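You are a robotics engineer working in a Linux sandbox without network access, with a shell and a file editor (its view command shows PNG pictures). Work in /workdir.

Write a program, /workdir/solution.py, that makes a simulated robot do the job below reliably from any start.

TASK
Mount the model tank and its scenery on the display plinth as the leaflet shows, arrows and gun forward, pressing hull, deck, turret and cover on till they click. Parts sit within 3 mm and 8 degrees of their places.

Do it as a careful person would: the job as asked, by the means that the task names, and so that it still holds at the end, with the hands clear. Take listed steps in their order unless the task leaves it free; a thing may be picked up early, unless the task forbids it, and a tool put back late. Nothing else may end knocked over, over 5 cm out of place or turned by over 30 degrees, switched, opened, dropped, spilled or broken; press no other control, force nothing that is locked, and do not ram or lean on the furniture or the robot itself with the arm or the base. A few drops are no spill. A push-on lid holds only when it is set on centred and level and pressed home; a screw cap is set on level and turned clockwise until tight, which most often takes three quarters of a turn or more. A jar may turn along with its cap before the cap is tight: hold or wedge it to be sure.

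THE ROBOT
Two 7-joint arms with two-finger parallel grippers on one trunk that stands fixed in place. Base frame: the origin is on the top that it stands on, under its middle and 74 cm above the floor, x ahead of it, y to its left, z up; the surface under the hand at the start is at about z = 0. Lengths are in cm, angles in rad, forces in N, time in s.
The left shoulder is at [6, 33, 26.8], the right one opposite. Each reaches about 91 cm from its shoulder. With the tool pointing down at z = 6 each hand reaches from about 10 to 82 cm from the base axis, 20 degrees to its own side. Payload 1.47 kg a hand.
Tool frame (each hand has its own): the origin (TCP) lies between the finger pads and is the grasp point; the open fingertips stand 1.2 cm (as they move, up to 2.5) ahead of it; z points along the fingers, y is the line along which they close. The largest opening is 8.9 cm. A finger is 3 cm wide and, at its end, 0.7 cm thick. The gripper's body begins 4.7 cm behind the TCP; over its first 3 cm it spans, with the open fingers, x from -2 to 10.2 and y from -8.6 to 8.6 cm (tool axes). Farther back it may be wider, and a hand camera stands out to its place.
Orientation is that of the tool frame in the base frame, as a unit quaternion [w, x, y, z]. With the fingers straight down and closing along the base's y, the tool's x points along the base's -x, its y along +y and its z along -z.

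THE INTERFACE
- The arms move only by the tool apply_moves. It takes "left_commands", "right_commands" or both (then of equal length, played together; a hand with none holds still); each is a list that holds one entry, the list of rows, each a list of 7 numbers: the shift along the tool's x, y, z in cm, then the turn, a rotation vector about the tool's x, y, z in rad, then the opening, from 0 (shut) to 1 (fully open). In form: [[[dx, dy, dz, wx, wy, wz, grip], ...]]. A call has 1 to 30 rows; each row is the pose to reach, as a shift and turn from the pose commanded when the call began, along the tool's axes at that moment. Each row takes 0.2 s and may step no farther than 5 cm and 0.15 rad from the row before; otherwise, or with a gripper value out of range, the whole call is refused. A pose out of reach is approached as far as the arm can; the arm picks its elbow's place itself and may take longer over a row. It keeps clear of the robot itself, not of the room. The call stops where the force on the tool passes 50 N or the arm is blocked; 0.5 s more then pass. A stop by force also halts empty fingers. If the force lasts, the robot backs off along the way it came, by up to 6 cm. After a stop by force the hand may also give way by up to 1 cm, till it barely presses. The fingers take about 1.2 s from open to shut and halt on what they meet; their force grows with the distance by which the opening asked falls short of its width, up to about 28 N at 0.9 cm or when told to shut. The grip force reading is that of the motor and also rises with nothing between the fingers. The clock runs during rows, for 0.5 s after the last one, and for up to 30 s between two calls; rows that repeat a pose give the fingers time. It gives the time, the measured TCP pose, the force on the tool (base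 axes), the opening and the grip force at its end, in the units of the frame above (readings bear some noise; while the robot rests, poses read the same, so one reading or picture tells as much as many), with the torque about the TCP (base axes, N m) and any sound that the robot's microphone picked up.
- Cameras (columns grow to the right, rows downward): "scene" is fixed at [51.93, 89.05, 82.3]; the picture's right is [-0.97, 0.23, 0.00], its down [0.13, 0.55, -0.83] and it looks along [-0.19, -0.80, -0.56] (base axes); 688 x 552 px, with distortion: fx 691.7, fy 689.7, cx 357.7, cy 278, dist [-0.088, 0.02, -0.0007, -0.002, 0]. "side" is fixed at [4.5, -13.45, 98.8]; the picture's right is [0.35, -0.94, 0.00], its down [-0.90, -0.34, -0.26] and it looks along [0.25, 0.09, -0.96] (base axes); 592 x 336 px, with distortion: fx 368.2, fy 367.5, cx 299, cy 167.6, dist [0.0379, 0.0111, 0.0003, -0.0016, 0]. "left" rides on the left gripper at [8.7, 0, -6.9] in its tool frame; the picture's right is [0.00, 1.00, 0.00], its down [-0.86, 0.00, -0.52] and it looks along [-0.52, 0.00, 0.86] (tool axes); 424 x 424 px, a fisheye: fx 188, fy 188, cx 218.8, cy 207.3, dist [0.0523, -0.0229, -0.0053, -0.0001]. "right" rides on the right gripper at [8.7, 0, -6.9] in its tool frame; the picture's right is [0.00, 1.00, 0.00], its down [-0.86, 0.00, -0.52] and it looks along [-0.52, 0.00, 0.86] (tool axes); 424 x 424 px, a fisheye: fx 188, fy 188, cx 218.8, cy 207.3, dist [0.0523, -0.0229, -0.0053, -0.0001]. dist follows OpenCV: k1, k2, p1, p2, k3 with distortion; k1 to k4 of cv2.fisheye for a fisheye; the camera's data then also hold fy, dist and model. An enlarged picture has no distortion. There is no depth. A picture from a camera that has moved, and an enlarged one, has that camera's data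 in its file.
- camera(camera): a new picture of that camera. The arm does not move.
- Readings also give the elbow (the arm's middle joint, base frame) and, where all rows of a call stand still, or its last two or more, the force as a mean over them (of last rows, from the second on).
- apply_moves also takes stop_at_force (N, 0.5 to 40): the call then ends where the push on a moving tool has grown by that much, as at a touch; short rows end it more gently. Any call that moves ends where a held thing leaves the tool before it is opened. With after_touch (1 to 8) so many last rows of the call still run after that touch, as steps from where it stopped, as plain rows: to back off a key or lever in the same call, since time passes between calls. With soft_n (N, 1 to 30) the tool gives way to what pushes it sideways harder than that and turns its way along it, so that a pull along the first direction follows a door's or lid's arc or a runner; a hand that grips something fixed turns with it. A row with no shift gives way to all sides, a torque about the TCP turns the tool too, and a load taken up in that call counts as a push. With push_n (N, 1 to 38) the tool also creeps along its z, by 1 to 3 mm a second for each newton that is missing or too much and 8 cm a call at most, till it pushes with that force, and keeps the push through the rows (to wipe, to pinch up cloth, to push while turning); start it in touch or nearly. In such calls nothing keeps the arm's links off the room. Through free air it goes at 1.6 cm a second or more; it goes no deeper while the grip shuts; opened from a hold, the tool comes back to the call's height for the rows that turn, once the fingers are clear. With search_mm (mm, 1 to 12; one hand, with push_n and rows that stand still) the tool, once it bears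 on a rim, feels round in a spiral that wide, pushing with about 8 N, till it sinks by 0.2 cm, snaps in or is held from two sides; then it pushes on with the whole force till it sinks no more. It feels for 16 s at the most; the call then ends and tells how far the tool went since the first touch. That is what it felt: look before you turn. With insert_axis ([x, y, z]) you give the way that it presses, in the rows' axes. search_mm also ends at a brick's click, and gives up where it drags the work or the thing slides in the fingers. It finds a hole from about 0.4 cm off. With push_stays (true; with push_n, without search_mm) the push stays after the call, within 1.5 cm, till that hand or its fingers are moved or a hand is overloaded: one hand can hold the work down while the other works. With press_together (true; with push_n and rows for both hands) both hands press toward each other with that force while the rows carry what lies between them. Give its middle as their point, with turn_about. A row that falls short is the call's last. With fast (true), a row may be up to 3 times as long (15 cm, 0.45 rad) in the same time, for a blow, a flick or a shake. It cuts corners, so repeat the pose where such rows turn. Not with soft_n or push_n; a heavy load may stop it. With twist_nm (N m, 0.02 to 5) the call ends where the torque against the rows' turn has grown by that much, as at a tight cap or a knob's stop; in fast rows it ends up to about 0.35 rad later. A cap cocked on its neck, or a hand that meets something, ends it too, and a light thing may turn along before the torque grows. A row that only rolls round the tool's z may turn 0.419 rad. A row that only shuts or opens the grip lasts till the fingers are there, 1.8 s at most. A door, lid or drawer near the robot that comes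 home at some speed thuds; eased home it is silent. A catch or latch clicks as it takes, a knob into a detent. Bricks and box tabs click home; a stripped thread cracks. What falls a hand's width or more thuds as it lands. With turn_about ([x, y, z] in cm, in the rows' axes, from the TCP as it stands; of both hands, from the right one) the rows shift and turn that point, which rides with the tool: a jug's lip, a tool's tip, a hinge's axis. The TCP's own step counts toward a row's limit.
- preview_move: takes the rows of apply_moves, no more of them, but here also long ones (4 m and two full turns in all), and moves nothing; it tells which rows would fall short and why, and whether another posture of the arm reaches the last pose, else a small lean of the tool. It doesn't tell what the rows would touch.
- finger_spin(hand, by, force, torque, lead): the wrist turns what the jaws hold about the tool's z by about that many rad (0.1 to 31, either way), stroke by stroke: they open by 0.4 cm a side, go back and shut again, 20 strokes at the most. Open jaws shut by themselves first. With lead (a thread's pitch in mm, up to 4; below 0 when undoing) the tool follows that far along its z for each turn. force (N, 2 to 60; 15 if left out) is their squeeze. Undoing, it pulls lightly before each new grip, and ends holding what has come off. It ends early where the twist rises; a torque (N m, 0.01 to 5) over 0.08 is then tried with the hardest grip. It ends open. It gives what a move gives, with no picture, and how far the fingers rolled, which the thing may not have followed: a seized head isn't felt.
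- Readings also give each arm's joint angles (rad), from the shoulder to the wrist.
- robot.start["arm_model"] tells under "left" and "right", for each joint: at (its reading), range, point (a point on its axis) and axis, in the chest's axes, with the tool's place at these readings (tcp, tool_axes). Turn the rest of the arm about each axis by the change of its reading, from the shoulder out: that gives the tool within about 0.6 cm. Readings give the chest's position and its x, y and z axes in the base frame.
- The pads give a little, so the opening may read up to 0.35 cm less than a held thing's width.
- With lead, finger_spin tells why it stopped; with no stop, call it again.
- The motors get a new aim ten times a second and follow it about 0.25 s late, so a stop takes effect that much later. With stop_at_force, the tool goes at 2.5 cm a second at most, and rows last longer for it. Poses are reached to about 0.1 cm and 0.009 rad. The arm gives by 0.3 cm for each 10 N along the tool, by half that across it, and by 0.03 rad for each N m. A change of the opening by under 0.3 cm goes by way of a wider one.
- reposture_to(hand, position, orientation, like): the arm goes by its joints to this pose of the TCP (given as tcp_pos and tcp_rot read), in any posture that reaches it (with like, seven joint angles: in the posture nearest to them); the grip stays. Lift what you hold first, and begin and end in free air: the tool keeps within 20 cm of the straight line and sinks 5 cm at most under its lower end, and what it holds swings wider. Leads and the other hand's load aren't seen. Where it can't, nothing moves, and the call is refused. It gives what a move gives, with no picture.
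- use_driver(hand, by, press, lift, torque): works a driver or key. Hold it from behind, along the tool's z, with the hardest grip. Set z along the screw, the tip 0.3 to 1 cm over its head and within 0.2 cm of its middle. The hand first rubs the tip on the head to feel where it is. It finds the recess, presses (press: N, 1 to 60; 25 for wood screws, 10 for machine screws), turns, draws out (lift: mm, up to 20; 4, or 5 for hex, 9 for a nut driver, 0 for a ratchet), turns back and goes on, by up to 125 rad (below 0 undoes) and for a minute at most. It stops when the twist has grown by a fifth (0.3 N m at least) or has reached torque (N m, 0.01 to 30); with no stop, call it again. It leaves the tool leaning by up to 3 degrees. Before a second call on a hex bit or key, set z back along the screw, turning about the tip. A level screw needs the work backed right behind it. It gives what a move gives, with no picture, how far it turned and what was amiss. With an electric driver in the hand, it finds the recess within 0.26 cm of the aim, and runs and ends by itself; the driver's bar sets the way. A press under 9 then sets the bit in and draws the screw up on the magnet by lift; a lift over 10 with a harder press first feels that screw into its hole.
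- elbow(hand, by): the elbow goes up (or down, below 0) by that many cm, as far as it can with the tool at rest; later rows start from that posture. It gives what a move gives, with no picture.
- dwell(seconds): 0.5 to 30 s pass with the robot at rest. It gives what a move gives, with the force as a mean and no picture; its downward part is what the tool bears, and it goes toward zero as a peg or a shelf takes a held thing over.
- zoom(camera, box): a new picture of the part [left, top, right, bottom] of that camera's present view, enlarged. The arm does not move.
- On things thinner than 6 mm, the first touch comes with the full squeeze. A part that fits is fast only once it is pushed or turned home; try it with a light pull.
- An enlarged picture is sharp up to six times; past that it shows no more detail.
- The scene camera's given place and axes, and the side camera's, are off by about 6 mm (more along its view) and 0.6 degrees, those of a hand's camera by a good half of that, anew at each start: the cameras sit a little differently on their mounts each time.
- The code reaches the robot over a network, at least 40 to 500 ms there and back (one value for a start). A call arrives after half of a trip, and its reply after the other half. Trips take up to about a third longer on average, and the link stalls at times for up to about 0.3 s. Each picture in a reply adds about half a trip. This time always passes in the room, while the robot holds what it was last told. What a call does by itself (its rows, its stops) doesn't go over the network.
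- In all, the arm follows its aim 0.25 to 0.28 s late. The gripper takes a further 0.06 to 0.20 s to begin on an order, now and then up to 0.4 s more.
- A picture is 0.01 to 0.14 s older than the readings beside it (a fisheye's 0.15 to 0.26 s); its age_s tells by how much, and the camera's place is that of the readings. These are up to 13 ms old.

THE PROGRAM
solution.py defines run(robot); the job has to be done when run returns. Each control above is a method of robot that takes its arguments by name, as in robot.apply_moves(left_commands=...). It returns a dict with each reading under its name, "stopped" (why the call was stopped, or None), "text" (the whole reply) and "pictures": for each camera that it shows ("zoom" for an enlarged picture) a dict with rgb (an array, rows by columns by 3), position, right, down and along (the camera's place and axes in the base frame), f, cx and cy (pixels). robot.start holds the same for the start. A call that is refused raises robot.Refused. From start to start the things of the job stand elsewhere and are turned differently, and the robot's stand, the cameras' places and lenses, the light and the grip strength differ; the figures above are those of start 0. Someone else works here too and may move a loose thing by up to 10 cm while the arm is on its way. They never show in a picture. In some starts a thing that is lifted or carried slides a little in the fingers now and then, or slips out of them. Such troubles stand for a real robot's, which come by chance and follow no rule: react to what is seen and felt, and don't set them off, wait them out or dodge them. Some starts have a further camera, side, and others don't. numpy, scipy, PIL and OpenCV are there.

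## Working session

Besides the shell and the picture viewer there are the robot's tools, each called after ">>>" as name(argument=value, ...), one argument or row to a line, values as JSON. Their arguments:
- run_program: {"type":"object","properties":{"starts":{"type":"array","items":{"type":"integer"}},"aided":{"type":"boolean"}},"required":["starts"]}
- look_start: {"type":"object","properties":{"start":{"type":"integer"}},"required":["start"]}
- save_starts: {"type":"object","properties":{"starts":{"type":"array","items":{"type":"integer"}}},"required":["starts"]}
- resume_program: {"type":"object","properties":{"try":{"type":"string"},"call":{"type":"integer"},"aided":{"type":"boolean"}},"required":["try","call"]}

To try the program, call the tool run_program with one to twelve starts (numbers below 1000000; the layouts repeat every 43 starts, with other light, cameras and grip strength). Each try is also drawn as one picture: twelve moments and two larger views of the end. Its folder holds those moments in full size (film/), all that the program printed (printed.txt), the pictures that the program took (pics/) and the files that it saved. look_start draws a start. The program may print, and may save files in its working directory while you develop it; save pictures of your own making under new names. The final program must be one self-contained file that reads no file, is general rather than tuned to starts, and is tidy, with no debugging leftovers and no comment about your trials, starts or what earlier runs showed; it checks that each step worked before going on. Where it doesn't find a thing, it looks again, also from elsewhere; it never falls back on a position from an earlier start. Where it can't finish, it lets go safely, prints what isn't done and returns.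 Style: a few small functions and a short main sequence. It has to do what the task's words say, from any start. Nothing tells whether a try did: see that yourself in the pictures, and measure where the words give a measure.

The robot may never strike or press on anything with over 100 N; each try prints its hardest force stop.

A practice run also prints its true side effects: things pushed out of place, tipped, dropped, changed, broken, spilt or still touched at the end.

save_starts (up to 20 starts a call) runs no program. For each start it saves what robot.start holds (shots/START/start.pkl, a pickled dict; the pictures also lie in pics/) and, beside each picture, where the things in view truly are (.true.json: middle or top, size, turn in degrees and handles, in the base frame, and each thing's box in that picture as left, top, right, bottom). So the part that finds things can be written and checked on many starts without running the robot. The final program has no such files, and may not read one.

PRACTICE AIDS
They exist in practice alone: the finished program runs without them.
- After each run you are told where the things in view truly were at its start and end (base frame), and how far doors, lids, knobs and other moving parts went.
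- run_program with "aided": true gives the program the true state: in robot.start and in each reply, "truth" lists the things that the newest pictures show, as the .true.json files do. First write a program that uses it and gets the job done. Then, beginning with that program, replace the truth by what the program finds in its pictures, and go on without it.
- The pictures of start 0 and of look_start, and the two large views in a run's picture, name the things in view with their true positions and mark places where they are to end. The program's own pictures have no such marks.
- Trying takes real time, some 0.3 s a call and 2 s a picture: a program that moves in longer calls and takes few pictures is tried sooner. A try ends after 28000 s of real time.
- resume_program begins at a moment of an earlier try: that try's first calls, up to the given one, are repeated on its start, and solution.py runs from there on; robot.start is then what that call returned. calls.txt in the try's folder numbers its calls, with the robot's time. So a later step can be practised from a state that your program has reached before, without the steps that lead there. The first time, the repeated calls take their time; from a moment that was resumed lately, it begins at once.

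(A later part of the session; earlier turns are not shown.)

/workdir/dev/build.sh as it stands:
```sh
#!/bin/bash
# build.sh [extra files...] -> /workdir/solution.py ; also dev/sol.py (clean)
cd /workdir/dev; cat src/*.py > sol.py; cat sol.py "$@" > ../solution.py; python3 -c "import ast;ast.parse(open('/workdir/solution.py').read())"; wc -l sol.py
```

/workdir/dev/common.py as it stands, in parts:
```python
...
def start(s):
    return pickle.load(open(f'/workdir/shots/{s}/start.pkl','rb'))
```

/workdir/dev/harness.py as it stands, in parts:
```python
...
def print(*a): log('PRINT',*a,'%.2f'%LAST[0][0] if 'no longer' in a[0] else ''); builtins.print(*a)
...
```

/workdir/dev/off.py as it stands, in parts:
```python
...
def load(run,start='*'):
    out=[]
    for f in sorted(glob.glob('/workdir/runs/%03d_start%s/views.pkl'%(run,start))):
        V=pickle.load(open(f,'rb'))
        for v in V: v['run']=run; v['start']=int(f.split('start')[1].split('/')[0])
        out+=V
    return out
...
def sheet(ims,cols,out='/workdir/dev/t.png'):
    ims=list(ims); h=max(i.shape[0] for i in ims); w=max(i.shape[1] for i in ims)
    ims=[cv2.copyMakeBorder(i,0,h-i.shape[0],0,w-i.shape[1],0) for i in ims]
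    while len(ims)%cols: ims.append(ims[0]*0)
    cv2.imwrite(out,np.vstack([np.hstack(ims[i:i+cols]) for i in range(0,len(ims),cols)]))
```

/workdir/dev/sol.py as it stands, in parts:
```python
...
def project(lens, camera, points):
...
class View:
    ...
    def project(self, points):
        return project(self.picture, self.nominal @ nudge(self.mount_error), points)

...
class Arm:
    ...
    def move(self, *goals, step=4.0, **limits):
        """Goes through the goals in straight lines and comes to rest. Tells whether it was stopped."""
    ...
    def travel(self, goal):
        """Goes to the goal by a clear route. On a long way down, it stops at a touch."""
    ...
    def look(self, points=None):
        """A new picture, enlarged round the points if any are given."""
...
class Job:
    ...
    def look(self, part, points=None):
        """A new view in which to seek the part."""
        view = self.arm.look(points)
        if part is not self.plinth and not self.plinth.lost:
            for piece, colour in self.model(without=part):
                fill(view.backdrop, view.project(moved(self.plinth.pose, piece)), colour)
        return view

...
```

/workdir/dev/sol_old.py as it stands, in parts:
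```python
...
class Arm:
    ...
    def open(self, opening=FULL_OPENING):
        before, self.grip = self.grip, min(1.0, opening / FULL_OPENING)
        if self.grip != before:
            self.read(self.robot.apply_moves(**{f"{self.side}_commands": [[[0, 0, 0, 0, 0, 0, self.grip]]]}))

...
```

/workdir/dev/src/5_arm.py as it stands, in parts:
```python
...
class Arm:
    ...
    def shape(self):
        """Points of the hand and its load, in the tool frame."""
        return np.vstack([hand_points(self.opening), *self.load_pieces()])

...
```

View /workdir/runs/059_start1026/film.png

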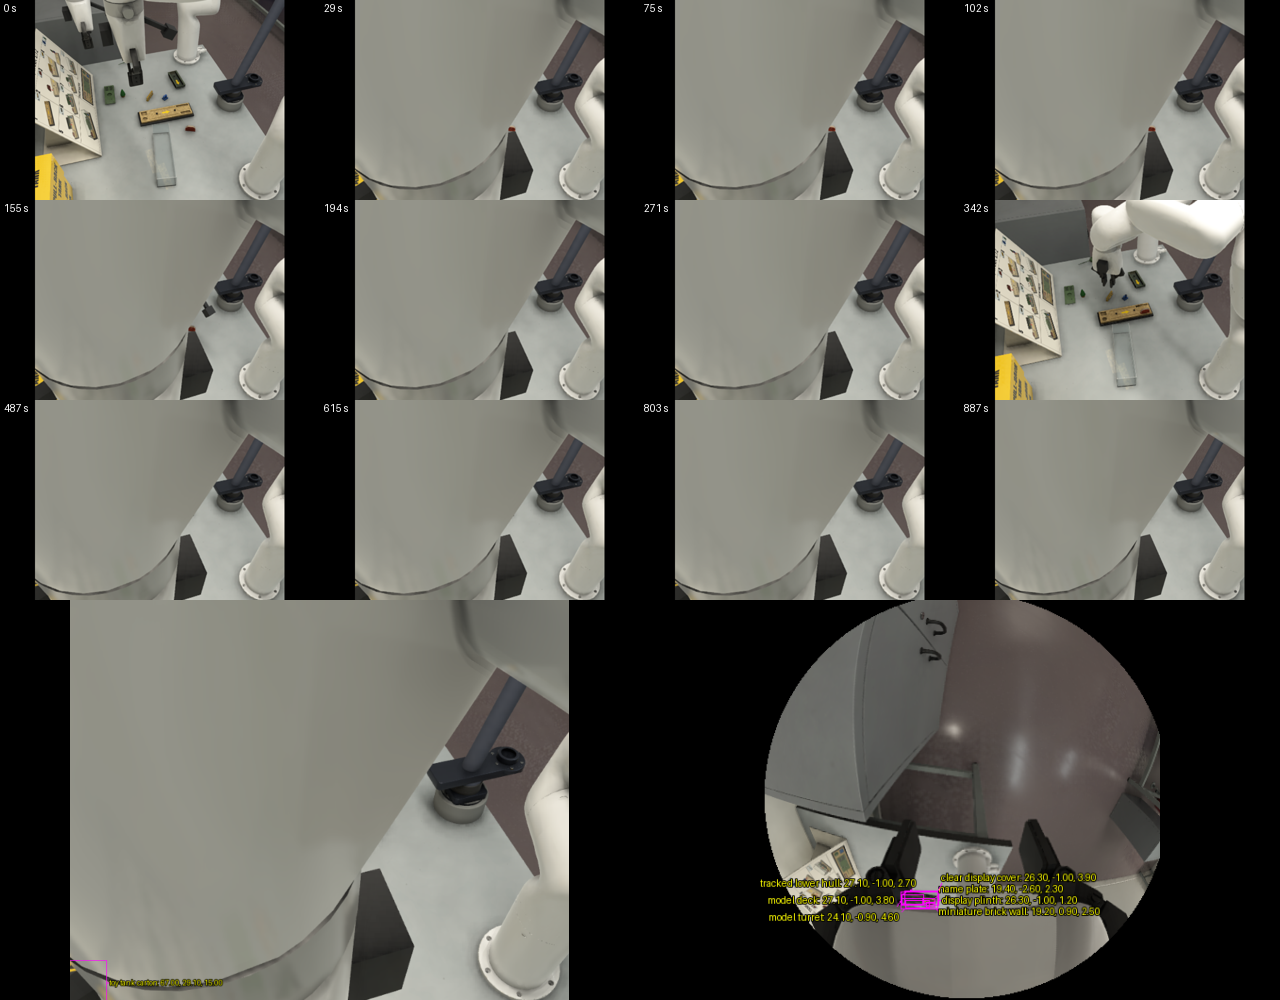

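```bash
cd /workdir/dev; cat > cam1.py <<'E'
from off import *
import json
rows=[]
for f in glob.glob('/workdir/shots/*/pics/*scene.json')+glob.glob('/workdir/runs/05[4-9]*/pics/000_scene.json'):
    p=json.load(open(f)); c=np.array(p['position'])
    d=min(norm(c-q) for q in np.vstack([np.linspace((44,48,46),(44,48,80),20),np.linspace((44,48,80),(6,33,56),20)]))
    rows.append((round(d,1),f.split('/')[3],c.round(0).tolist()))
rows.sort(); print(len(rows)); seen=set()
for r in rows:
    k=int(r[1].split('start')[-1])%43
    if k not in seen: seen.add(k); print(k,r[0],r[2],end=' | ')
S=np.array([json.load(open(f))['position'] for f in glob.glob('/workdir/shots/*/pics/*side.json')]); print('\nside',len(S),S.min(0),S.max(0))
E
python3 cam1.py; grep -n "PARKED" src_039/*.py sol_old.py | head -4
```

```text
90
41 6.4 [40.0, 53.0, 78.0] | 37 7.3 [43.0, 55.0, 72.0] | 6 8.2 [40.0, 55.0, 72.0] | 3 9.1 [51.0, 54.0, 75.0] | 28 9.8 [35.0, 54.0, 81.0] | 36 11.4 [37.0, 57.0, 74.0] | 29 13.1 [24.0, 53.0, 65.0] | 20 13.2 [41.0, 61.0, 71.0] | 24 13.2 [32.0, 54.0, 84.0] | 0 13.3 [57.0, 51.0, 62.0] | 10 15.0 [59.0, 47.0, 83.0] | 18 15.0 [59.0, 50.0, 62.0] | 14 15.5 [51.0, 62.0, 68.0] | 23 17.2 [52.0, 63.0, 62.0] | 16 17.4 [57.0, 59.0, 60.0] | 1 18.5 [55.0, 63.0, 61.0] | 38 20.0 [14.0, 57.0, 59.0] | 26 20.1 [30.0, 63.0, 67.0] | 4 23.4 [29.0, 66.0, 57.0] | 34 23.7 [-5.0, 33.0, 77.0] | 12 26.4 [8.0, 25.0, 84.0] | 31 28.2 [-6.0, 32.0, 81.0] | 33 28.4 [7.0, 64.0, 60.0] | 25 28.6 [-2.0, 28.0, 84.0] | 13 30.2 [-7.0, 39.0, 83.0] | 40 30.2 [-15.0, 38.0, 77.0] | 2 32.1 [21.0, 73.0, 71.0] | 39 35.9 [50.0, 82.0, 91.0] | 32 36.7 [11.0, 74.0, 65.0] | 30 42.8 [-22.0, 23.0, 87.0] | 22 83.4 [-14.0, -39.0, 93.0] | 5 96.5 [9.0, -59.0, 84.0] | 9 101.1 [47.0, -58.0, 79.0] | 8 105.2 [11.0, -71.0, 69.0] | 35 106.5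 [-11.0, -70.0, 78.0] | 7 108.5 [27.0, -73.0, 64.0] | 11 117.4 [31.0, -81.0, 65.0] | 17 122.8 [62.0, -76.0, 81.0] | 27 131.8 [44.0, -89.0, 90.0] | 21 132.5 [12.0, -97.0, 81.0] | 42 136.6 [3.0, -103.0, 72.0] | 19 146.4 [21.0, -112.0, 67.0] | 15 154.7 [-2.0, -111.0, 112.0] | 
side 43 [ -8.53 -48.89  91.77] [ 50.65  22.95 135.99]
src_039/5_arm.py:5:PARKED = {"left": (44, 48, 46, 0, 0), "right": (14, -70, 30, -1.4, 0)}
src_039/5_arm.py:211:        goal = np.array(PARKED[self.side], float)
sol_old.py:433:PARKED = {"left": (44, 48, 46, 0, 0), "right": (14, -70, 30, -1.4, 0)}
sol_old.py:657:        self.travel(PARKED[self.side])
```

```bash
cd /workdir/dev; cat > cam2.py <<'E'
from off import *
import json,os
ims=[]; near=[]
for f in glob.glob('/workdir/shots/*/pics/*scene.json')+glob.glob('/workdir/runs/0[3-5]*/pics/000_scene.json'):
    c=np.array(json.load(open(f))['position'])
    if '/runs/' in f and int(f.split('/')[3][:3])>=39:
        near.append((round(min(norm(c-q) for q in np.vstack([np.linspace((44,48,46),(44,48,78),30),np.linspace((44,48,78),(6,33,56),30)])),1),f.split('/')[3]))
    g=f.replace('scene','side')
    if not os.path.exists(g): continue
    p=json.load(open(g)); T=np.eye(4); T[:3]=np.transpose([p[k] for k in('right','down','along','position')])
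    im=cv2.imread(g[:-4]+'png'); q=project(dict(p,model=''),T,c)
    if (c-T[:3,3])@T[:3,2]>5 and -10<q[0]<im.shape[1]+10 and -10<q[1]<im.shape[0]+10:
        cv2.circle(im,tuple(q.astype(int).tolist()),25,(0,0,255),2); ims.append(cv2.resize(im,(400,260))); print(f,q)
print(len(near),sorted(near)[:8])
if ims: sheet(ims[:3],3)
E
python3 cam2.py
```

```text
152 [(np.float64(6.1), '052_start215'), (np.float64(6.5), '046_start41'), (np.float64(7.1), '059_start1030'), (np.float64(7.3), '059_start1026'), (np.float64(8.2), '045_start6'), (np.float64(8.2), '057_start6'), (np.float64(9.1), '048_start3'), (np.float64(9.1), '057_start3')]
```

```bash
cd /workdir; cat dev/sol.py > solution.py; cat >> solution.py <<'E'

def run(robot):
    c = np.array(robot.start["pictures"]["scene"]["position"])
    arm = Arm(robot, "left")
    arm.travel((40, 22, 40, pi / 2, 0))
    arm.move(np.array([42, 34, 56, pi / 2, 1.0]), np.array([42, 36, 64, pi / 2, 1.75]))
    v = arm.look()
    im = v.picture["rgb"][..., ::-1].copy()
    q = v.project(c)
    print(c, v.eye, q)
    cv2.circle(im, tuple(q.astype(int).tolist()), 25, (0, 0, 255), 1)
    cv2.imwrite("camera_spot.png", im)
E
```

```text
(no output)
```

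>>> run_program(
  starts=[1026],
  aided=true,
)

```text
start 1026: the program ran to its end; ended at 15 s after 4 calls; force stops 0; side effects: none; picture: runs/060_start1026/film.png
truly, at the start (base frame, cm): display plinth middle [26.1, -1.0, 1.2], turned -3.0 degrees; miniature brick wall middle [19.6, 8.2, 1.2], turned -23.0 degrees; name plate middle [29.6, -11.7, 1.0], turned 50.0 degrees; miniature fir tree middle [39.8, -15.4, 2.1], turned -178.0 degrees; miniature oil drums middle [23.9, -9.3, 0.9], turned 28.0 degrees; tracked lower hull middle [16.3, -17.8, 0.9], turned -86.0 degrees; model deck middle [45.0, -17.4, 0.5], turned -94.0 degrees; model turret middle [33.2, -36.5, 0.7], turned -165.0 degrees; clear display cover middle [32.1, 16.3, 2.9], turned -101.0 degrees; display case leaflet middle [60.6, -11.0, 13.3], turned -91.0 degrees; toy tank carton middle [67.0, 29.1, 15.0], turned -92.0 degrees
truly, at the end (base frame, cm): display plinth middle [26.1, -1.0, 1.2], turned -3.0 degrees; miniature brick wall middle [19.6, 8.2, 1.2], turned -23.0 degrees; name plate middle [29.6, -11.7, 1.0], turned 50.0 degrees; miniature fir tree middle [39.8, -15.4, 2.1], turned -178.0 degrees; miniature oil drums middle [23.9, -9.3, 0.9], turned 28.0 degrees; tracked lower hull middle [16.3, -17.8, 0.9], turned -86.0 degrees; model deck middle [45.0, -17.4, 0.5], turned -94.0 degrees; model turret middle [33.2, -36.5, 0.7], turned -165.0 degrees; clear display cover middle [32.1, 16.3, 2.9], turned -101.0 degrees; display case leaflet middle [60.6, -11.0, 13.3], turned -91.0 degrees
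[43.2  55.27 72.19] [41.91 27.5  71.49] [227.12237007 133.28039811]
```

```bash
cd /workdir/dev; ./build.sh; md5sum ../solution.py; ls ../runs/060_start1026
```

```text
1295 sol.py
10dbeb457ebace30a653f79426a4fa08  ../solution.py
calls.txt
camera_spot.png
film
film.png
pics
printed.txt
solution.py
```

View /workdir/runs/060_start1026/camera_spot.png

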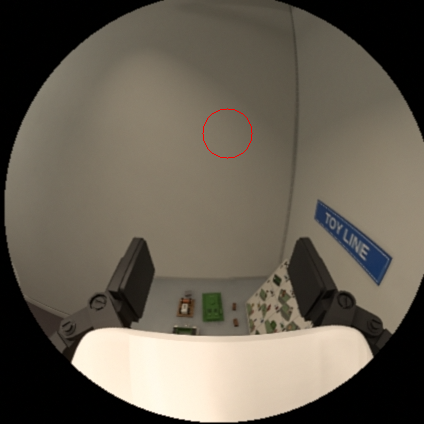

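>>> run_program(
  starts=[1037,1038,1039,1040,1041,1042,1043,1044,1045,1046,1047,1048],
)

```text
start 1037: the program ran to its end; ended at 706 s after 352 calls; force stops 0; side effects: none; picture: runs/061_start1037/film.png
truly, at the start (base frame, cm): display plinth middle [30.7, -9.5, 1.2], turned 40.0 degrees; miniature brick wall middle [39.8, 3.3, 1.2], turned 38.0 degrees; name plate middle [27.6, -28.8, 1.0], turned 94.0 degrees; miniature fir tree middle [46.4, -20.8, 2.1], turned 124.0 degrees; miniature oil drums middle [48.4, 9.1, 0.9], turned 47.0 degrees; tracked lower hull middle [20.4, -25.5, 0.9], turned -75.0 degrees; model deck middle [36.5, -27.7, 0.5], turned -76.0 degrees; model turret middle [47.0, -32.3, 0.7], turned -109.0 degrees; clear display cover middle [27.1, 22.0, 2.9], turned 40.0 degrees; display case leaflet middle [64.0, -12.9, 13.3], turned -92.0 degrees; toy tank carton middle [67.0, 29.1, 15.0], turned -92.0 degrees; toy tank carton middle [67.0, 29.5, 5.0], turned -89.0 degrees
truly, at the end (base frame, cm): display plinth middle [30.7, -9.7, 1.2], turned 40.0 degrees; miniature brick wall middle [24.0, -12.9, 2.5], turned 40.0 degrees; name plate middle [26.5, -15.4, 2.3], turned -140.0 degrees; miniature fir tree middle [36.1, -3.5, 3.4], turned 160.0 degrees; miniature oil drums middle [37.7, -5.5, 2.2], turned 40.0 degrees; tracked lower hull middle [31.3, -9.1, 2.7], turned 40.0 degrees; model deck middle [31.3, -9.1, 3.8], turned 40.0 degrees; model turret middle [28.9, -11.1, 4.6], turned 40.0 degrees; clear display cover middle [30.7, -9.7, 3.9], turned 40.0 degrees; toy tank carton middle [67.0, 29.1, 15.0], turned -92.0 degrees; commander figure middle [45.0, 46.0, 1.7], turned -90.0 degrees
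Setback: the hull did not show at the expected place.
Setback: the deck slipped out of the fingers.
All parts are mounted.

start 1038: the program ran to its end; ended at 802 s after 396 calls; force stops 0; side effects: none; picture: runs/061_start1038/film.png
truly, at the start (base frame, cm): display plinth middle [21.7, -1.9, 1.2], turned 173.0 degrees; miniature brick wall middle [31.1, 6.8, 1.2], turned 12.0 degrees; name plate middle [34.7, -5.8, 1.0], turned -84.0 degrees; miniature fir tree middle [37.1, 10.4, 2.1], turned 75.0 degrees; miniature oil drums middle [45.1, -36.6, 0.9], turned 86.0 degrees; tracked lower hull middle [37.7, -15.6, 0.9], turned 173.0 degrees; model deck middle [37.2, -31.9, 0.5], turned -99.0 degrees; model turret middle [6.6, -13.6, 0.7], turned -20.0 degrees; clear display cover middle [31.0, 19.8, 2.9], turned -174.0 degrees; display case leaflet middle [63.2, -9.7, 13.3], turned -90.0 degrees; toy tank carton middle [67.0, 29.1, 15.0], turned -92.0 degrees; toy tank carton middle [67.0, 29.5, 5.0], turned -89.0 degrees
truly, at the end (base frame, cm): display plinth middle [22.0, -2.2, 1.2], turned 173.0 degrees; miniature brick wall middle [29.0, -4.8, 2.5], turned 173.0 degrees; name plate middle [29.1, -1.3, 2.3], turned 173.0 degrees; miniature fir tree middle [13.9, -2.6, 3.4], turned 131.0 degrees; miniature oil drums middle [14.3, 0.0, 2.2], turned 173.0 degrees; tracked lower hull middle [21.2, -2.2, 2.7], turned 173.0 degrees; model deck middle [21.3, -2.2, 3.8], turned 173.0 degrees; model turret middle [24.3, -2.5, 4.6], turned 174.0 degrees; clear display cover middle [22.0, -2.2, 3.9], turned 173.0 degrees; toy tank carton middle [67.0, 29.1, 15.0], turned -92.0 degrees; commander figure middle [45.0, 46.0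, 1.7], turned -90.0 degrees
Setback: the wall slipped out of the fingers.
Setback: the turret did not show at the expected place.
All parts are mounted.

start 1039: the program ran to its end; ended at 604 s after 297 calls; force stops 0; side effects: none; picture: runs/061_start1039/film.png
truly, at the start (base frame, cm): display plinth middle [28.7, 26.8, 1.2], turned -43.0 degrees; miniature brick wall middle [48.9, -7.8, 1.2], turned -167.0 degrees; name plate middle [26.8, -7.1, 1.0], turned 36.0 degrees; miniature fir tree middle [17.0, -5.4, 2.1], turned -92.0 degrees; miniature oil drums middle [37.8, -6.6, 0.9], turned -138.0 degrees; tracked lower hull middle [15.6, -18.9, 0.9], turned 127.0 degrees; model deck middle [31.5, -20.6, 0.5], turned -163.0 degrees; model turret middle [47.6, -25.1, 0.7], turned 124.0 degrees; clear display cover middle [37.1, 8.4, 2.9], turned 11.0 degrees; toy tank carton middle [67.0, 29.1, 15.0], turned -92.0 degrees; turret roof middle [36.5, 45.1, 0.8], turned -84.0 degrees; display case leaflet middle [63.8, -5.4, 13.3], turned -91.0 degrees; commander figure middle [45.0, 46.0, 1.7], turned -90.0 degrees; toy tank carton middle [67.0, 29.5, 5.0], turned -89.0 degrees; toy turret middle [27.0, 45.1, 1.0], turned -95.0 degrees
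truly, at the end (base frame, cm): display plinth middle [29.0, 26.5, 1.2], turned -43.0 degrees; miniature brick wall middle [24.8, 32.6, 2.5], turned -43.0 degrees; name plate middle [22.7, 29.9, 2.3], turned 137.0 degrees; miniature fir tree middle [35.9, 22.0, 3.4], turned -121.0 degrees; miniature oil drums middle [34.0, 20.1, 2.2], turned -43.0 degrees; tracked lower hull middle [29.6, 25.9, 2.7], turned -43.0 degrees; model deck middle [29.6, 25.9, 3.8], turned -43.0 degrees; model turret middle [27.4, 28.0, 4.6], turned -43.0 degrees; clear display cover middle [29.0, 26.5, 3.9], turned 137.0 degrees; toy tank carton middle [67.0, 29.1, 15.0], turned -92.0 degrees; commander figure middle [45.0, 46.0, 1.7], turned -90.0 degrees
All parts are mounted.

start 1040: the program ran to its end; ended at 616 s after 284 calls; force stops 0; side effects: none; picture: runs/061_start1040/film.png
truly, at the start (base frame, cm): display plinth middle [27.2, -6.6, 1.2], turned -97.0 degrees; miniature brick wall middle [45.6, 15.1, 1.2], turned -115.0 degrees; name plate middle [43.7, 5.4, 1.0], turned 83.0 degrees; miniature fir tree middle [34.2, 16.3, 2.1], turned -7.0 degrees; miniature oil drums middle [50.4, 4.9, 0.9], turned 111.0 degrees; tracked lower hull middle [34.4, -22.9, 0.9], turned -15.0 degrees; model deck middle [38.7, -9.1, 0.5], turned 61.0 degrees; model turret middle [39.6, -34.0, 0.7], turned 30.0 degrees; clear display cover middle [30.0, 9.0, 2.9], turned 4.0 degrees; toy tank carton middle [67.0, 29.1, 15.0], turned -92.0 degrees; toy tank carton middle [67.0, 29.5, 5.0], turned -89.0 degrees; display case leaflet middle [64.2, -9.9, 13.3], turned -91.0 degrees; commander figure middle [45.0, 46.0, 1.7], turned -90.0 degrees; turret roof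 middle [36.6, 45.1, 0.8], turned -84.0 degrees; toy turret middle [27.0, 45.1, 1.0], turned -95.0 degrees
truly, at the end (base frame, cm): display plinth middle [27.4, -6.3, 1.2], turned -97.0 degrees; miniature brick wall middle [29.9, 0.6, 2.5], turned -97.0 degrees; name plate middle [26.5, 0.7, 2.3], turned 83.0 degrees; miniature fir tree middle [27.8, -14.5, 3.4], turned -116.0 degrees; miniature oil drums middle [25.2, -14.1, 2.2], turned 83.0 degrees; tracked lower hull middle [27.3, -7.1, 2.7], turned -96.0 degrees; model deck middle [27.4, -7.1, 3.8], turned -97.0 degrees; model turret middle [27.7, -4.1, 4.6], turned -97.0 degrees; clear display cover middle [27.4, -6.3, 3.9], turned 83.0 degrees; toy tank carton middle [67.0, 29.1, 15.0], turned -92.0 degrees; commander figure middle [45.0, 46.0, 1.7], turned -90.0 degrees
All parts are mounted.

start 1041: the program ran to its end; ended at 548 s after 261 calls; force stops 0; side effects: none; picture: runs/061_start1041/film.png
truly, at the start (base frame, cm): display plinth middle [17.6, -6.8, 1.2], turned -2.0 degrees; miniature brick wall middle [35.1, 1.1, 1.2], turned 36.0 degrees; name plate middle [23.3, -16.9, 1.0], turned -103.0 degrees; miniature fir tree middle [27.2, 3.1, 2.1], turned 71.0 degrees; miniature oil drums middle [29.7, -13.8, 0.9], turned -156.0 degrees; tracked lower hull middle [28.5, -27.2, 0.9], turned -77.0 degrees; model deck middle [45.6, -7.4, 0.5], turned 166.0 degrees; model turret middle [44.7, -26.4, 0.7], turned 84.0 degrees; clear display cover middle [28.9, 12.4, 2.9], turned 167.0 degrees; display case leaflet middle [64.2, -8.3, 13.3], turned -92.0 degrees; toy tank carton middle [67.0, 29.1, 15.0], turned -92.0 degrees; toy tank carton middle [67.0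, 29.5, 5.0], turned -89.0 degrees
truly, at the end (base frame, cm): display plinth middle [18.0, -7.1, 1.2], turned -2.0 degrees; miniature brick wall middle [10.9, -5.2, 2.5], turned -1.0 degrees; name plate middle [11.1, -8.7, 2.3], turned 178.0 degrees; miniature fir tree middle [26.1, -6.0, 3.4], turned 96.0 degrees; miniature oil drums middle [26.0, -8.6, 2.2], turned 179.0 degrees; tracked lower hull middle [18.8, -7.2, 2.7], turned -2.0 degrees; model deck middle [18.8, -7.2, 3.8], turned -2.0 degrees; model turret middle [15.8, -7.1, 4.6], turned -1.0 degrees; clear display cover middle [18.0, -7.1, 3.9], turned 178.0 degrees; toy tank carton middle [67.0, 29.1, 15.0], turned -92.0 degrees; commander figure middle [45.0, 46.0, 1.7], turned -90.0 degrees
All parts are mounted.

start 1042: the program ran to its end; ended at 855 s after 433 calls; force stops 0; side effects: toy carton was pushed out of place; toy leaflet was pushed out of place; picture: runs/061_start1042/film.png
truly, at the start (base frame, cm): display plinth middle [29.1, 2.0, 1.2], turned 171.0 degrees; miniature brick wall middle [31.3, -10.8, 1.2], turned -102.0 degrees; name plate middle [29.5, -19.5, 1.0], turned 154.0 degrees; miniature fir tree middle [27.2, -25.7, 2.1], turned -160.0 degrees; miniature oil drums middle [42.6, -9.3, 0.9], turned -54.0 degrees; tracked lower hull middle [56.2, -33.1, 0.9], turned -7.0 degrees; model deck middle [39.9, -19.1, 0.5], turned -25.0 degrees; model turret middle [43.9, -34.0, 0.7], turned 109.0 degrees; clear display cover middle [39.8, 18.6, 2.9], turned 151.0 degrees; toy tank carton middle [67.0, 29.1, 15.0], turned -92.0 degrees; display case leaflet middle [63.0, -5.1, 13.3], turned -89.0 degrees; toy tank carton middle [67.0, 29.5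, 5.0], turned -89.0 degrees; commander figure middle [45.0, 46.0, 1.7], turned -90.0 degrees; turret roof middle [36.6, 45.1, 0.8], turned -84.0 degrees; toy turret middle [27.0, 45.1, 1.0], turned -95.0 degrees
truly, at the end (base frame, cm): display plinth middle [19.7, 8.3, 1.2], turned -162.0 degrees; miniature brick wall middle [27.1, 8.8, 2.5], turned -162.0 degrees; name plate middle [25.8, 12.1, 2.3], turned -162.0 degrees; miniature fir tree middle [12.4, 4.6, 3.4], turned -90.0 degrees; miniature oil drums middle [11.7, 7.1, 2.2], turned 18.0 degrees; tracked lower hull middle [19.0, 8.0, 2.7], turned -162.0 degrees; model deck middle [19.0, 8.1, 3.8], turned -162.0 degrees; model turret middle [21.9, 8.9, 4.6], turned -163.0 degrees; clear display cover middle [19.7, 8.3, 3.9], turned 18.0 degrees; toy tank carton middle [69.5, 42.7, 15.0], turned -90.0 degrees; commander figure middle [45.0, 46.0, 1.7], turned -90.0 degrees
Setback: the hull did not show at the expected place.
Setback: the right arm was stopped on its way.
Setback: the right arm was stopped on its way.
Setback: the hull did not show at the expected place.
Setback: the plinth did not show at the expected place.
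Setback: the hull slipped out of the fingers.
Setback: the deck slipped out of the fingers.
Setback: the cover did not show at the expected place.
All parts are mounted.

start 1043: the program ran to its end; ended at 607 s after 312 calls; force stops 0; side effects: none; picture: runs/061_start1043/film.png
truly, at the start (base frame, cm): display plinth middle [21.3, -3.7, 1.2], turned 149.0 degrees; miniature brick wall middle [35.3, -36.5, 1.2], turned 142.0 degrees; name plate middle [27.7, 8.4, 1.0], turned 42.0 degrees; miniature fir tree middle [36.4, 6.2, 2.1], turned 152.0 degrees; miniature oil drums middle [36.5, -10.7, 0.9], turned 45.0 degrees; tracked lower hull middle [26.9, -26.3, 0.9], turned 175.0 degrees; model deck middle [45.7, -14.7, 0.5], turned -126.0 degrees; model turret middle [47.4, -32.0, 0.7], turned 108.0 degrees; clear display cover middle [36.6, 17.5, 2.9], turned -166.0 degrees; toy tank carton middle [67.0, 29.1, 15.0], turned -92.0 degrees; toy tank carton middle [67.0, 29.5, 5.0], turned -89.0 degrees; commander figure middle [45.0, 46.0, 1.7], turned -90.0 degrees; turret roof middle [36.6, 45.1, 0.8], turned -84.0 degrees; display case leaflet middle [62.8, -7.1, 13.3], turned -90.0 degrees; toy turret middle [27.0, 45.1, 1.0], turned -95.0 degrees
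truly, at the end (base frame, cm): display plinth middle [21.7, -3.7, 1.2], turned 148.0 degrees; miniature brick wall middle [26.9, -8.9, 2.5], turned 148.0 degrees; name plate middle [28.5, -5.8, 2.3], turned -31.0 degrees; miniature fir tree middle [14.1, -0.5, 3.4], turned 168.0 degrees; miniature oil drums middle [15.6, 1.6, 2.2], turned -31.0 degrees; tracked lower hull middle [21.0, -3.3, 2.7], turned 149.0 degrees; model deck middle [21.0, -3.3, 3.8], turned 149.0 degrees; model turret middle [23.6, -4.9, 4.6], turned 148.0 degrees; clear display cover middle [21.7, -3.7, 3.9], turned -32.0 degrees; toy tank carton middle [67.0, 29.1, 15.0], turned -92.0 degrees; commander figure middle [45.0, 46.0, 1.7], turned -90.0 degrees
All parts are mounted.

start 1044: the program ran to its end; ended at 523 s after 263 calls; force stops 0; side effects: none; picture: runs/061_start1044/film.png
truly, at the start (base frame, cm): display plinth middle [32.5, -25.9, 1.2], turned -89.0 degrees; miniature brick wall middle [48.7, -28.1, 1.2], turned -174.0 degrees; name plate middle [39.3, -43.4, 1.0], turned -60.0 degrees; miniature fir tree middle [21.1, -18.3, 2.1], turned 36.0 degrees; miniature oil drums middle [24.0, 2.6, 0.9], turned 52.0 degrees; tracked lower hull middle [16.6, -46.6, 0.9], turned 23.0 degrees; model deck middle [43.2, -35.0, 0.5], turned 158.0 degrees; model turret middle [29.6, -42.3, 0.7], turned 163.0 degrees; clear display cover middle [35.1, -8.5, 2.9], turned 3.0 degrees; toy tank carton middle [67.0, 9.1, 15.0], turned -92.0 degrees; toy tank carton middle [67.0, 9.5, 5.0], turned -89.0 degrees; display case leaflet middle [63.6, -30.5, 13.3], turned -92.0 degrees; commander figure middle [45.0, 26.0, 1.7], turned -90.0 degrees; turret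 roof middle [36.5, 25.1, 0.8], turned -84.0 degrees; toy turret middle [27.0, 25.1, 1.0], turned -95.0 degrees
truly, at the end (base frame, cm): display plinth middle [32.5, -26.2, 1.2], turned -89.0 degrees; miniature brick wall middle [34.0, -19.0, 2.5], turned -89.0 degrees; name plate middle [30.5, -19.4, 2.3], turned 91.0 degrees; miniature fir tree middle [34.0, -34.3, 3.4], turned 4.0 degrees; miniature oil drums middle [31.4, -34.2, 2.2], turned -88.0 degrees; tracked lower hull middle [32.5, -27.0, 2.7], turned -89.0 degrees; model deck middle [32.5, -27.0, 3.8], turned -88.0 degrees; model turret middle [32.4, -24.0, 4.6], turned -89.0 degrees; clear display cover middle [32.5, -26.2, 3.9], turned 91.0 degrees; toy tank leaflet middle [63.9, 45.5, 13.3], turned -90.0 degrees
All parts are mounted.

start 1045: the program ran to its end; ended at 872 s after 425 calls; force stops 0; side effects: none; picture: runs/061_start1045/film.png
truly, at the start (base frame, cm): display plinth middle [18.8, 2.3, 1.2], turned 165.0 degrees; miniature brick wall middle [42.8, -32.5, 1.2], turned -100.0 degrees; name plate middle [43.2, -3.8, 1.0], turned -153.0 degrees; miniature fir tree middle [25.7, -7.1, 2.1], turned 33.0 degrees; miniature oil drums middle [27.7, 17.6, 0.9], turned 142.0 degrees; tracked lower hull middle [6.1, -23.7, 0.9], turned -16.0 degrees; model deck middle [27.3, -24.2, 0.5], turned -89.0 degrees; model turret middle [30.1, -13.6, 0.7], turned -19.0 degrees; clear display cover middle [38.2, 12.8, 2.9], turned -89.0 degrees; toy tank carton middle [62.0, 29.1, 15.0], turned -92.0 degrees; display case leaflet middle [58.6, -6.3, 13.3], turned -88.0 degrees; toy tank carton middle [62.0, 29.5, 5.0], turned -89.0 degrees; commander figure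 middle [40.0, 46.0, 1.7], turned -90.0 degrees; turret roof middle [31.6, 45.1, 0.8], turned -84.0 degrees; toy turret middle [22.0, 45.1, 1.0], turned -95.0 degrees
truly, at the end (base frame, cm): display plinth middle [19.1, 2.4, 1.2], turned 165.0 degrees; miniature brick wall middle [25.7, -1.1, 2.5], turned 165.0 degrees; name plate middle [26.3, 2.3, 2.3], turned -15.0 degrees; miniature fir tree middle [11.0, 3.3, 3.4], turned 13.0 degrees; miniature oil drums middle [11.7, 5.7, 2.2], turned 165.0 degrees; tracked lower hull middle [18.3, 2.6, 2.7], turned 165.0 degrees; model deck middle [18.4, 2.6, 3.8], turned 164.0 degrees; model turret middle [21.3, 1.8, 4.6], turned 165.0 degrees; clear display cover middle [19.1, 2.4, 3.9], turned 165.0 degrees; toy tank carton middle [62.0, 29.1, 15.0], turned -92.0 degrees; toy tank leaflet middle [58.9, 65.5, 13.3], turned -90.0 degrees; commander figure middle [40.0, 46.0, 1.7], turned -90.0 degrees
Setback: the drums slipped out of the fingers.
Setback: the right arm was stopped on its way.
Setback: the turret slipped out of the fingers.
All parts are mounted.

start 1046: the program ran to its end; ended at 599 s after 267 calls; force stops 0; side effects: none; picture: runs/061_start1046/film.png
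truly, at the start (base frame, cm): display plinth middle [21.5, -11.1, 1.2], turned 174.0 degrees; miniature brick wall middle [36.4, -25.2, 1.2], turned -112.0 degrees; name plate middle [49.5, -35.2, 1.0], turned -178.0 degrees; miniature fir tree middle [50.3, -12.2, 2.1], turned 179.0 degrees; miniature oil drums middle [47.9, -30.6, 0.9], turned 151.0 degrees; tracked lower hull middle [24.1, -24.4, 0.9], turned -12.0 degrees; model deck middle [52.9, -44.1, 0.5], turned -173.0 degrees; model turret middle [35.1, -35.2, 0.7], turned 76.0 degrees; clear display cover middle [27.3, 10.2, 2.9], turned 119.0 degrees; display case leaflet middle [64.7, -14.8, 13.3], turned -90.0 degrees; toy tank carton middle [67.0, 19.1, 15.0], turned -92.0 degrees; toy tank carton middle [67.0, 19.5, 5.0], turned -89.0 degrees
truly, at the end (base frame, cm): display plinth middle [21.8, -11.3, 1.2], turned 174.0 degrees; miniature brick wall middle [28.7, -13.7, 2.5], turned 174.0 degrees; name plate middle [28.8, -10.2, 2.3], turned 174.0 degrees; miniature fir tree middle [13.6, -11.7, 3.4], turned 7.0 degrees; miniature oil drums middle [13.9, -9.1, 2.2], turned -6.0 degrees; tracked lower hull middle [20.9, -11.2, 2.7], turned 174.0 degrees; model deck middle [21.0, -11.2, 3.8], turned 174.0 degrees; model turret middle [24.0, -11.5, 4.6], turned 174.0 degrees; clear display cover middle [21.8, -11.3, 3.9], turned -6.0 degrees; toy tank leaflet middle [63.9, 55.5, 13.3], turned -90.0 degrees
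All parts are mounted.

start 1047: the program ran to its end; ended at 601 s after 290 calls; force stops 0; side effects: none; picture: runs/061_start1047/film.png
truly, at the start (base frame, cm): display plinth middle [27.2, -30.2, 1.2], turned -136.0 degrees; miniature brick wall middle [54.3, -64.5, 1.2], turned -58.0 degrees; name plate middle [24.5, -42.6, 1.0], turned 156.0 degrees; miniature fir tree middle [45.7, -41.6, 2.1], turned 162.0 degrees; miniature oil drums middle [39.9, -44.5, 0.9], turned -159.0 degrees; tracked lower hull middle [11.5, -46.6, 0.9], turned 29.0 degrees; model deck middle [38.6, -59.6, 0.5], turned -166.0 degrees; model turret middle [9.5, -63.5, 0.7], turned 9.0 degrees; clear display cover middle [34.0, -11.6, 2.9], turned -163.0 degrees; toy tank carton middle [67.0, -0.9, 15.0], turned -92.0 degrees; toy tank carton middle [67.0, -0.5, 5.0], turned -89.0 degrees; commander figure middle [45.0, 16.0, 1.7], turned -90.0 degrees; turret roof middle [36.5, 15.1, 0.8], turned -84.0 degrees; toy turret middle [27.0, 15.1, 1.0], turned -95.0 degrees; display case leaflet middle [62.5, -36.9, 13.3], turned -89.0 degrees
truly, at the end (base frame, cm): display plinth middle [27.4, -29.9, 1.2], turned -136.0 degrees; miniature brick wall middle [33.7, -26.0, 2.5], turned 44.0 degrees; name plate middle [31.1, -23.8, 2.3], turned -136.0 degrees; miniature fir tree middle [22.5, -36.5, 3.4], turned -147.0 degrees; miniature oil drums middle [20.7, -34.5, 2.2], turned 44.0 degrees; tracked lower hull middle [26.8, -30.4, 2.7], turned -136.0 degrees; model deck middle [26.8, -30.4, 3.8], turned -136.0 degrees; model turret middle [29.0, -28.3, 4.6], turned -136.0 degrees; clear display cover middle [27.4, -29.9, 3.9], turned -136.0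 degrees; toy tank leaflet middle [63.9, 35.5, 13.3], turned -90.0 degrees
All parts are mounted.

start 1048: the program ran to its end; ended at 651 s after 319 calls; force stops 0; side effects: none; picture: runs/061_start1048/film.png
truly, at the start (base frame, cm): display plinth middle [17.9, -11.0, 1.2], turned 171.0 degrees; miniature brick wall middle [34.7, -11.0, 1.2], turned -150.0 degrees; name plate middle [42.1, -10.7, 1.0], turned -64.0 degrees; miniature fir tree middle [31.7, -16.4, 2.1], turned 48.0 degrees; miniature oil drums middle [33.6, -21.8, 0.9], turned 113.0 degrees; tracked lower hull middle [22.3, -23.5, 0.9], turned -58.0 degrees; model deck middle [34.8, -29.5, 0.5], turned 170.0 degrees; model turret middle [45.6, -30.2, 0.7], turned -71.0 degrees; clear display cover middle [26.6, 10.5, 2.9], turned 52.0 degrees; display case leaflet middle [62.5, -7.0, 13.3], turned -91.0 degrees; toy tank carton middle [67.0, 29.1, 15.0], turned -92.0 degrees
truly, at the end (base frame, cm): display plinth middle [18.1, -11.3, 1.2], turned 171.0 degrees; miniature brick wall middle [24.9, -14.0, 2.5], turned 171.0 degrees; name plate middle [25.1, -10.6, 2.3], turned 171.0 degrees; miniature fir tree middle [9.8, -11.4, 3.4], turned 136.0 degrees; miniature oil drums middle [10.3, -8.8, 2.2], turned -9.0 degrees; tracked lower hull middle [17.3, -11.2, 2.7], turned 171.0 degrees; model deck middle [17.3, -11.2, 3.8], turned 172.0 degrees; model turret middle [20.3, -11.6, 4.6], turned 171.0 degrees; clear display cover middle [18.1, -11.3, 3.9], turned -9.0 degrees; toy tank carton middle [67.0, 29.1, 15.0], turned -92.0 degrees; commander figure middle [45.0, 46.0, 1.7], turned -90.0 degrees
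Setback: the fingers met something on their way down to the hull.
All parts are mounted.
```

```bash
cd /workdir; md5sum solution.py; ls runs | tail -30; ls runs/061_start1042; cat runs/061_start1042/printed.txt; cat runs/061_start1042/calls.txt | head -150
```

```text
10dbeb457ebace30a653f79426a4fa08  solution.py
058_start1020
058_start1021
058_start1022
058_start1023
058_start1024
059_start1025
059_start1026
059_start1027
059_start1028
059_start1029
059_start1030
059_start1031
059_start1032
059_start1033
059_start1034
059_start1035
059_start1036
060_start1026
061_start1037
061_start1038
061_start1039
061_start1040
061_start1041
061_start1042
061_start1043
061_start1044
061_start1045
061_start1046
061_start1047
061_start1048
calls.txt
film
film.png
pics
printed.txt
solution.py
Setback: the hull did not show at the expected place.
Setback: the right arm was stopped on its way.
Setback: the right arm was stopped on its way.
Setback: the hull did not show at the expected place.
Setback: the plinth did not show at the expected place.
Setback: the hull slipped out of the fingers.
Setback: the deck slipped out of the fingers.
Setback: the cover did not show at the expected place.
All parts are mounted.
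1 6.7 s apply_moves
2 8.1 s apply_moves
3 13.2 s apply_moves
4 13.4 s camera
5 20.6 s apply_moves
6 20.8 s camera
7 28.1 s apply_moves
8 28.2 s camera
9 35.9 s apply_moves
10 36.1 s camera
11 43.9 s apply_moves
12 44.0 s camera
13 53.1 s apply_moves
14 53.3 s zoom
15 56.1 s apply_moves
16 56.3 s zoom
17 60.1 s apply_moves
18 60.3 s zoom
19 63.1 s apply_moves
20 63.3 s zoom
21 67.1 s apply_moves
22 67.3 s zoom
23 70.1 s apply_moves
24 70.3 s zoom
25 74.0 s apply_moves
26 74.2 s zoom
27 77.0 s apply_moves
28 77.2 s zoom
29 81.1 s apply_moves
30 81.3 s zoom
31 84.1 s apply_moves
32 84.2 s zoom
33 88.1 s apply_moves
34 88.2 s zoom
35 91.0 s apply_moves
36 91.2 s zoom
37 95.1 s apply_moves
38 95.3 s zoom
39 98.1 s apply_moves
40 98.3 s zoom
41 102.3 s apply_moves
42 102.5 s zoom
43 105.3 s apply_moves
44 105.5 s zoom
45 109.3 s apply_moves
46 109.4 s zoom
47 112.2 s apply_moves
48 112.4 s zoom
49 113.8 s preview_move
50 118.7 s apply_moves
51 125.4 s apply_moves
52 125.6 s zoom
53 125.9 s preview_move
54 129.9 s apply_moves
55 130.1 s zoom
56 130.4 s preview_move
57 133.1 s apply_moves
58 133.3 s zoom
59 133.6 s preview_move
60 137.7 s apply_moves
61 137.9 s zoom
62 138.2 s preview_move
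63 142.1 s apply_moves
64 142.2 s zoom
65 142.5 s preview_move
66 146.4 s apply_moves
67 146.6 s zoom
68 148.9 s apply_moves
69 149.1 s preview_move
70 155.3 s apply_moves
71 155.5 s zoom
72 157.1 s apply_moves
73 160.8 s apply_moves
74 160.9 s zoom
75 163.1 s apply_moves
76 164.6 s apply_moves
77 166.0 s apply_moves
78 167.6 s apply_moves
79 170.0 s apply_moves
80 173.9 s apply_moves
81 174.1 s zoom
82 175.6 s apply_moves
83 179.1 s apply_moves
84 180.3 s apply_moves
85 185.1 s apply_moves
86 187.0 s apply_moves
87 189.2 s apply_moves
88 193.8 s apply_moves
89 195.5 s apply_moves
90 196.8 s apply_moves
91 198.7 s apply_moves
92 199.9 s apply_moves
93 200.1 s preview_move
94 202.8 s apply_moves
95 202.9 s zoom
96 204.5 s apply_moves
97 208.2 s apply_moves
98 208.3 s zoom
99 210.4 s apply_moves
100 211.9 s apply_moves
101 213.4 s apply_moves
102 215.1 s apply_moves
103 217.2 s apply_moves
104 219.9 s apply_moves
105 220.1 s zoom
106 221.6 s apply_moves
107 225.1 s apply_moves
108 226.4 s apply_moves
109 231.5 s apply_moves
110 233.4 s apply_moves
111 235.8 s apply_moves
112 240.4 s apply_moves
113 241.8 s apply_moves
114 243.4 s apply_moves
115 245.2 s apply_moves
116 246.6 s apply_moves
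117 246.8 s preview_move
118 250.7 s apply_moves
119 250.8 s zoom
120 252.4 s apply_moves
121 256.1 s apply_moves
122 256.2 s zoom
123 258.4 s apply_moves
124 259.9 s apply_moves
125 261.2 s apply_moves
126 262.9 s apply_moves
127 265.0 s apply_moves
128 268.9 s apply_moves
129 269.1 s zoom
130 270.6 s apply_moves
131 274.1 s apply_moves
132 275.4 s apply_moves
133 281.2 s apply_moves
134 283.1 s apply_moves
135 285.3 s apply_moves
136 290.0 s apply_moves
137 292.5 s apply_moves
138 293.8 s apply_moves
139 295.6 s apply_moves
140 297.1 s apply_moves
141 297.3 s preview_move
142 301.2 s apply_moves
143 301.4 s zoom
144 303.4 s apply_moves
145 307.2 s apply_moves
146 307.3 s zoom
147 309.4 s apply_moves
148 310.9 s apply_moves
149 311.8 s apply_moves
150 313.5 s apply_moves
```

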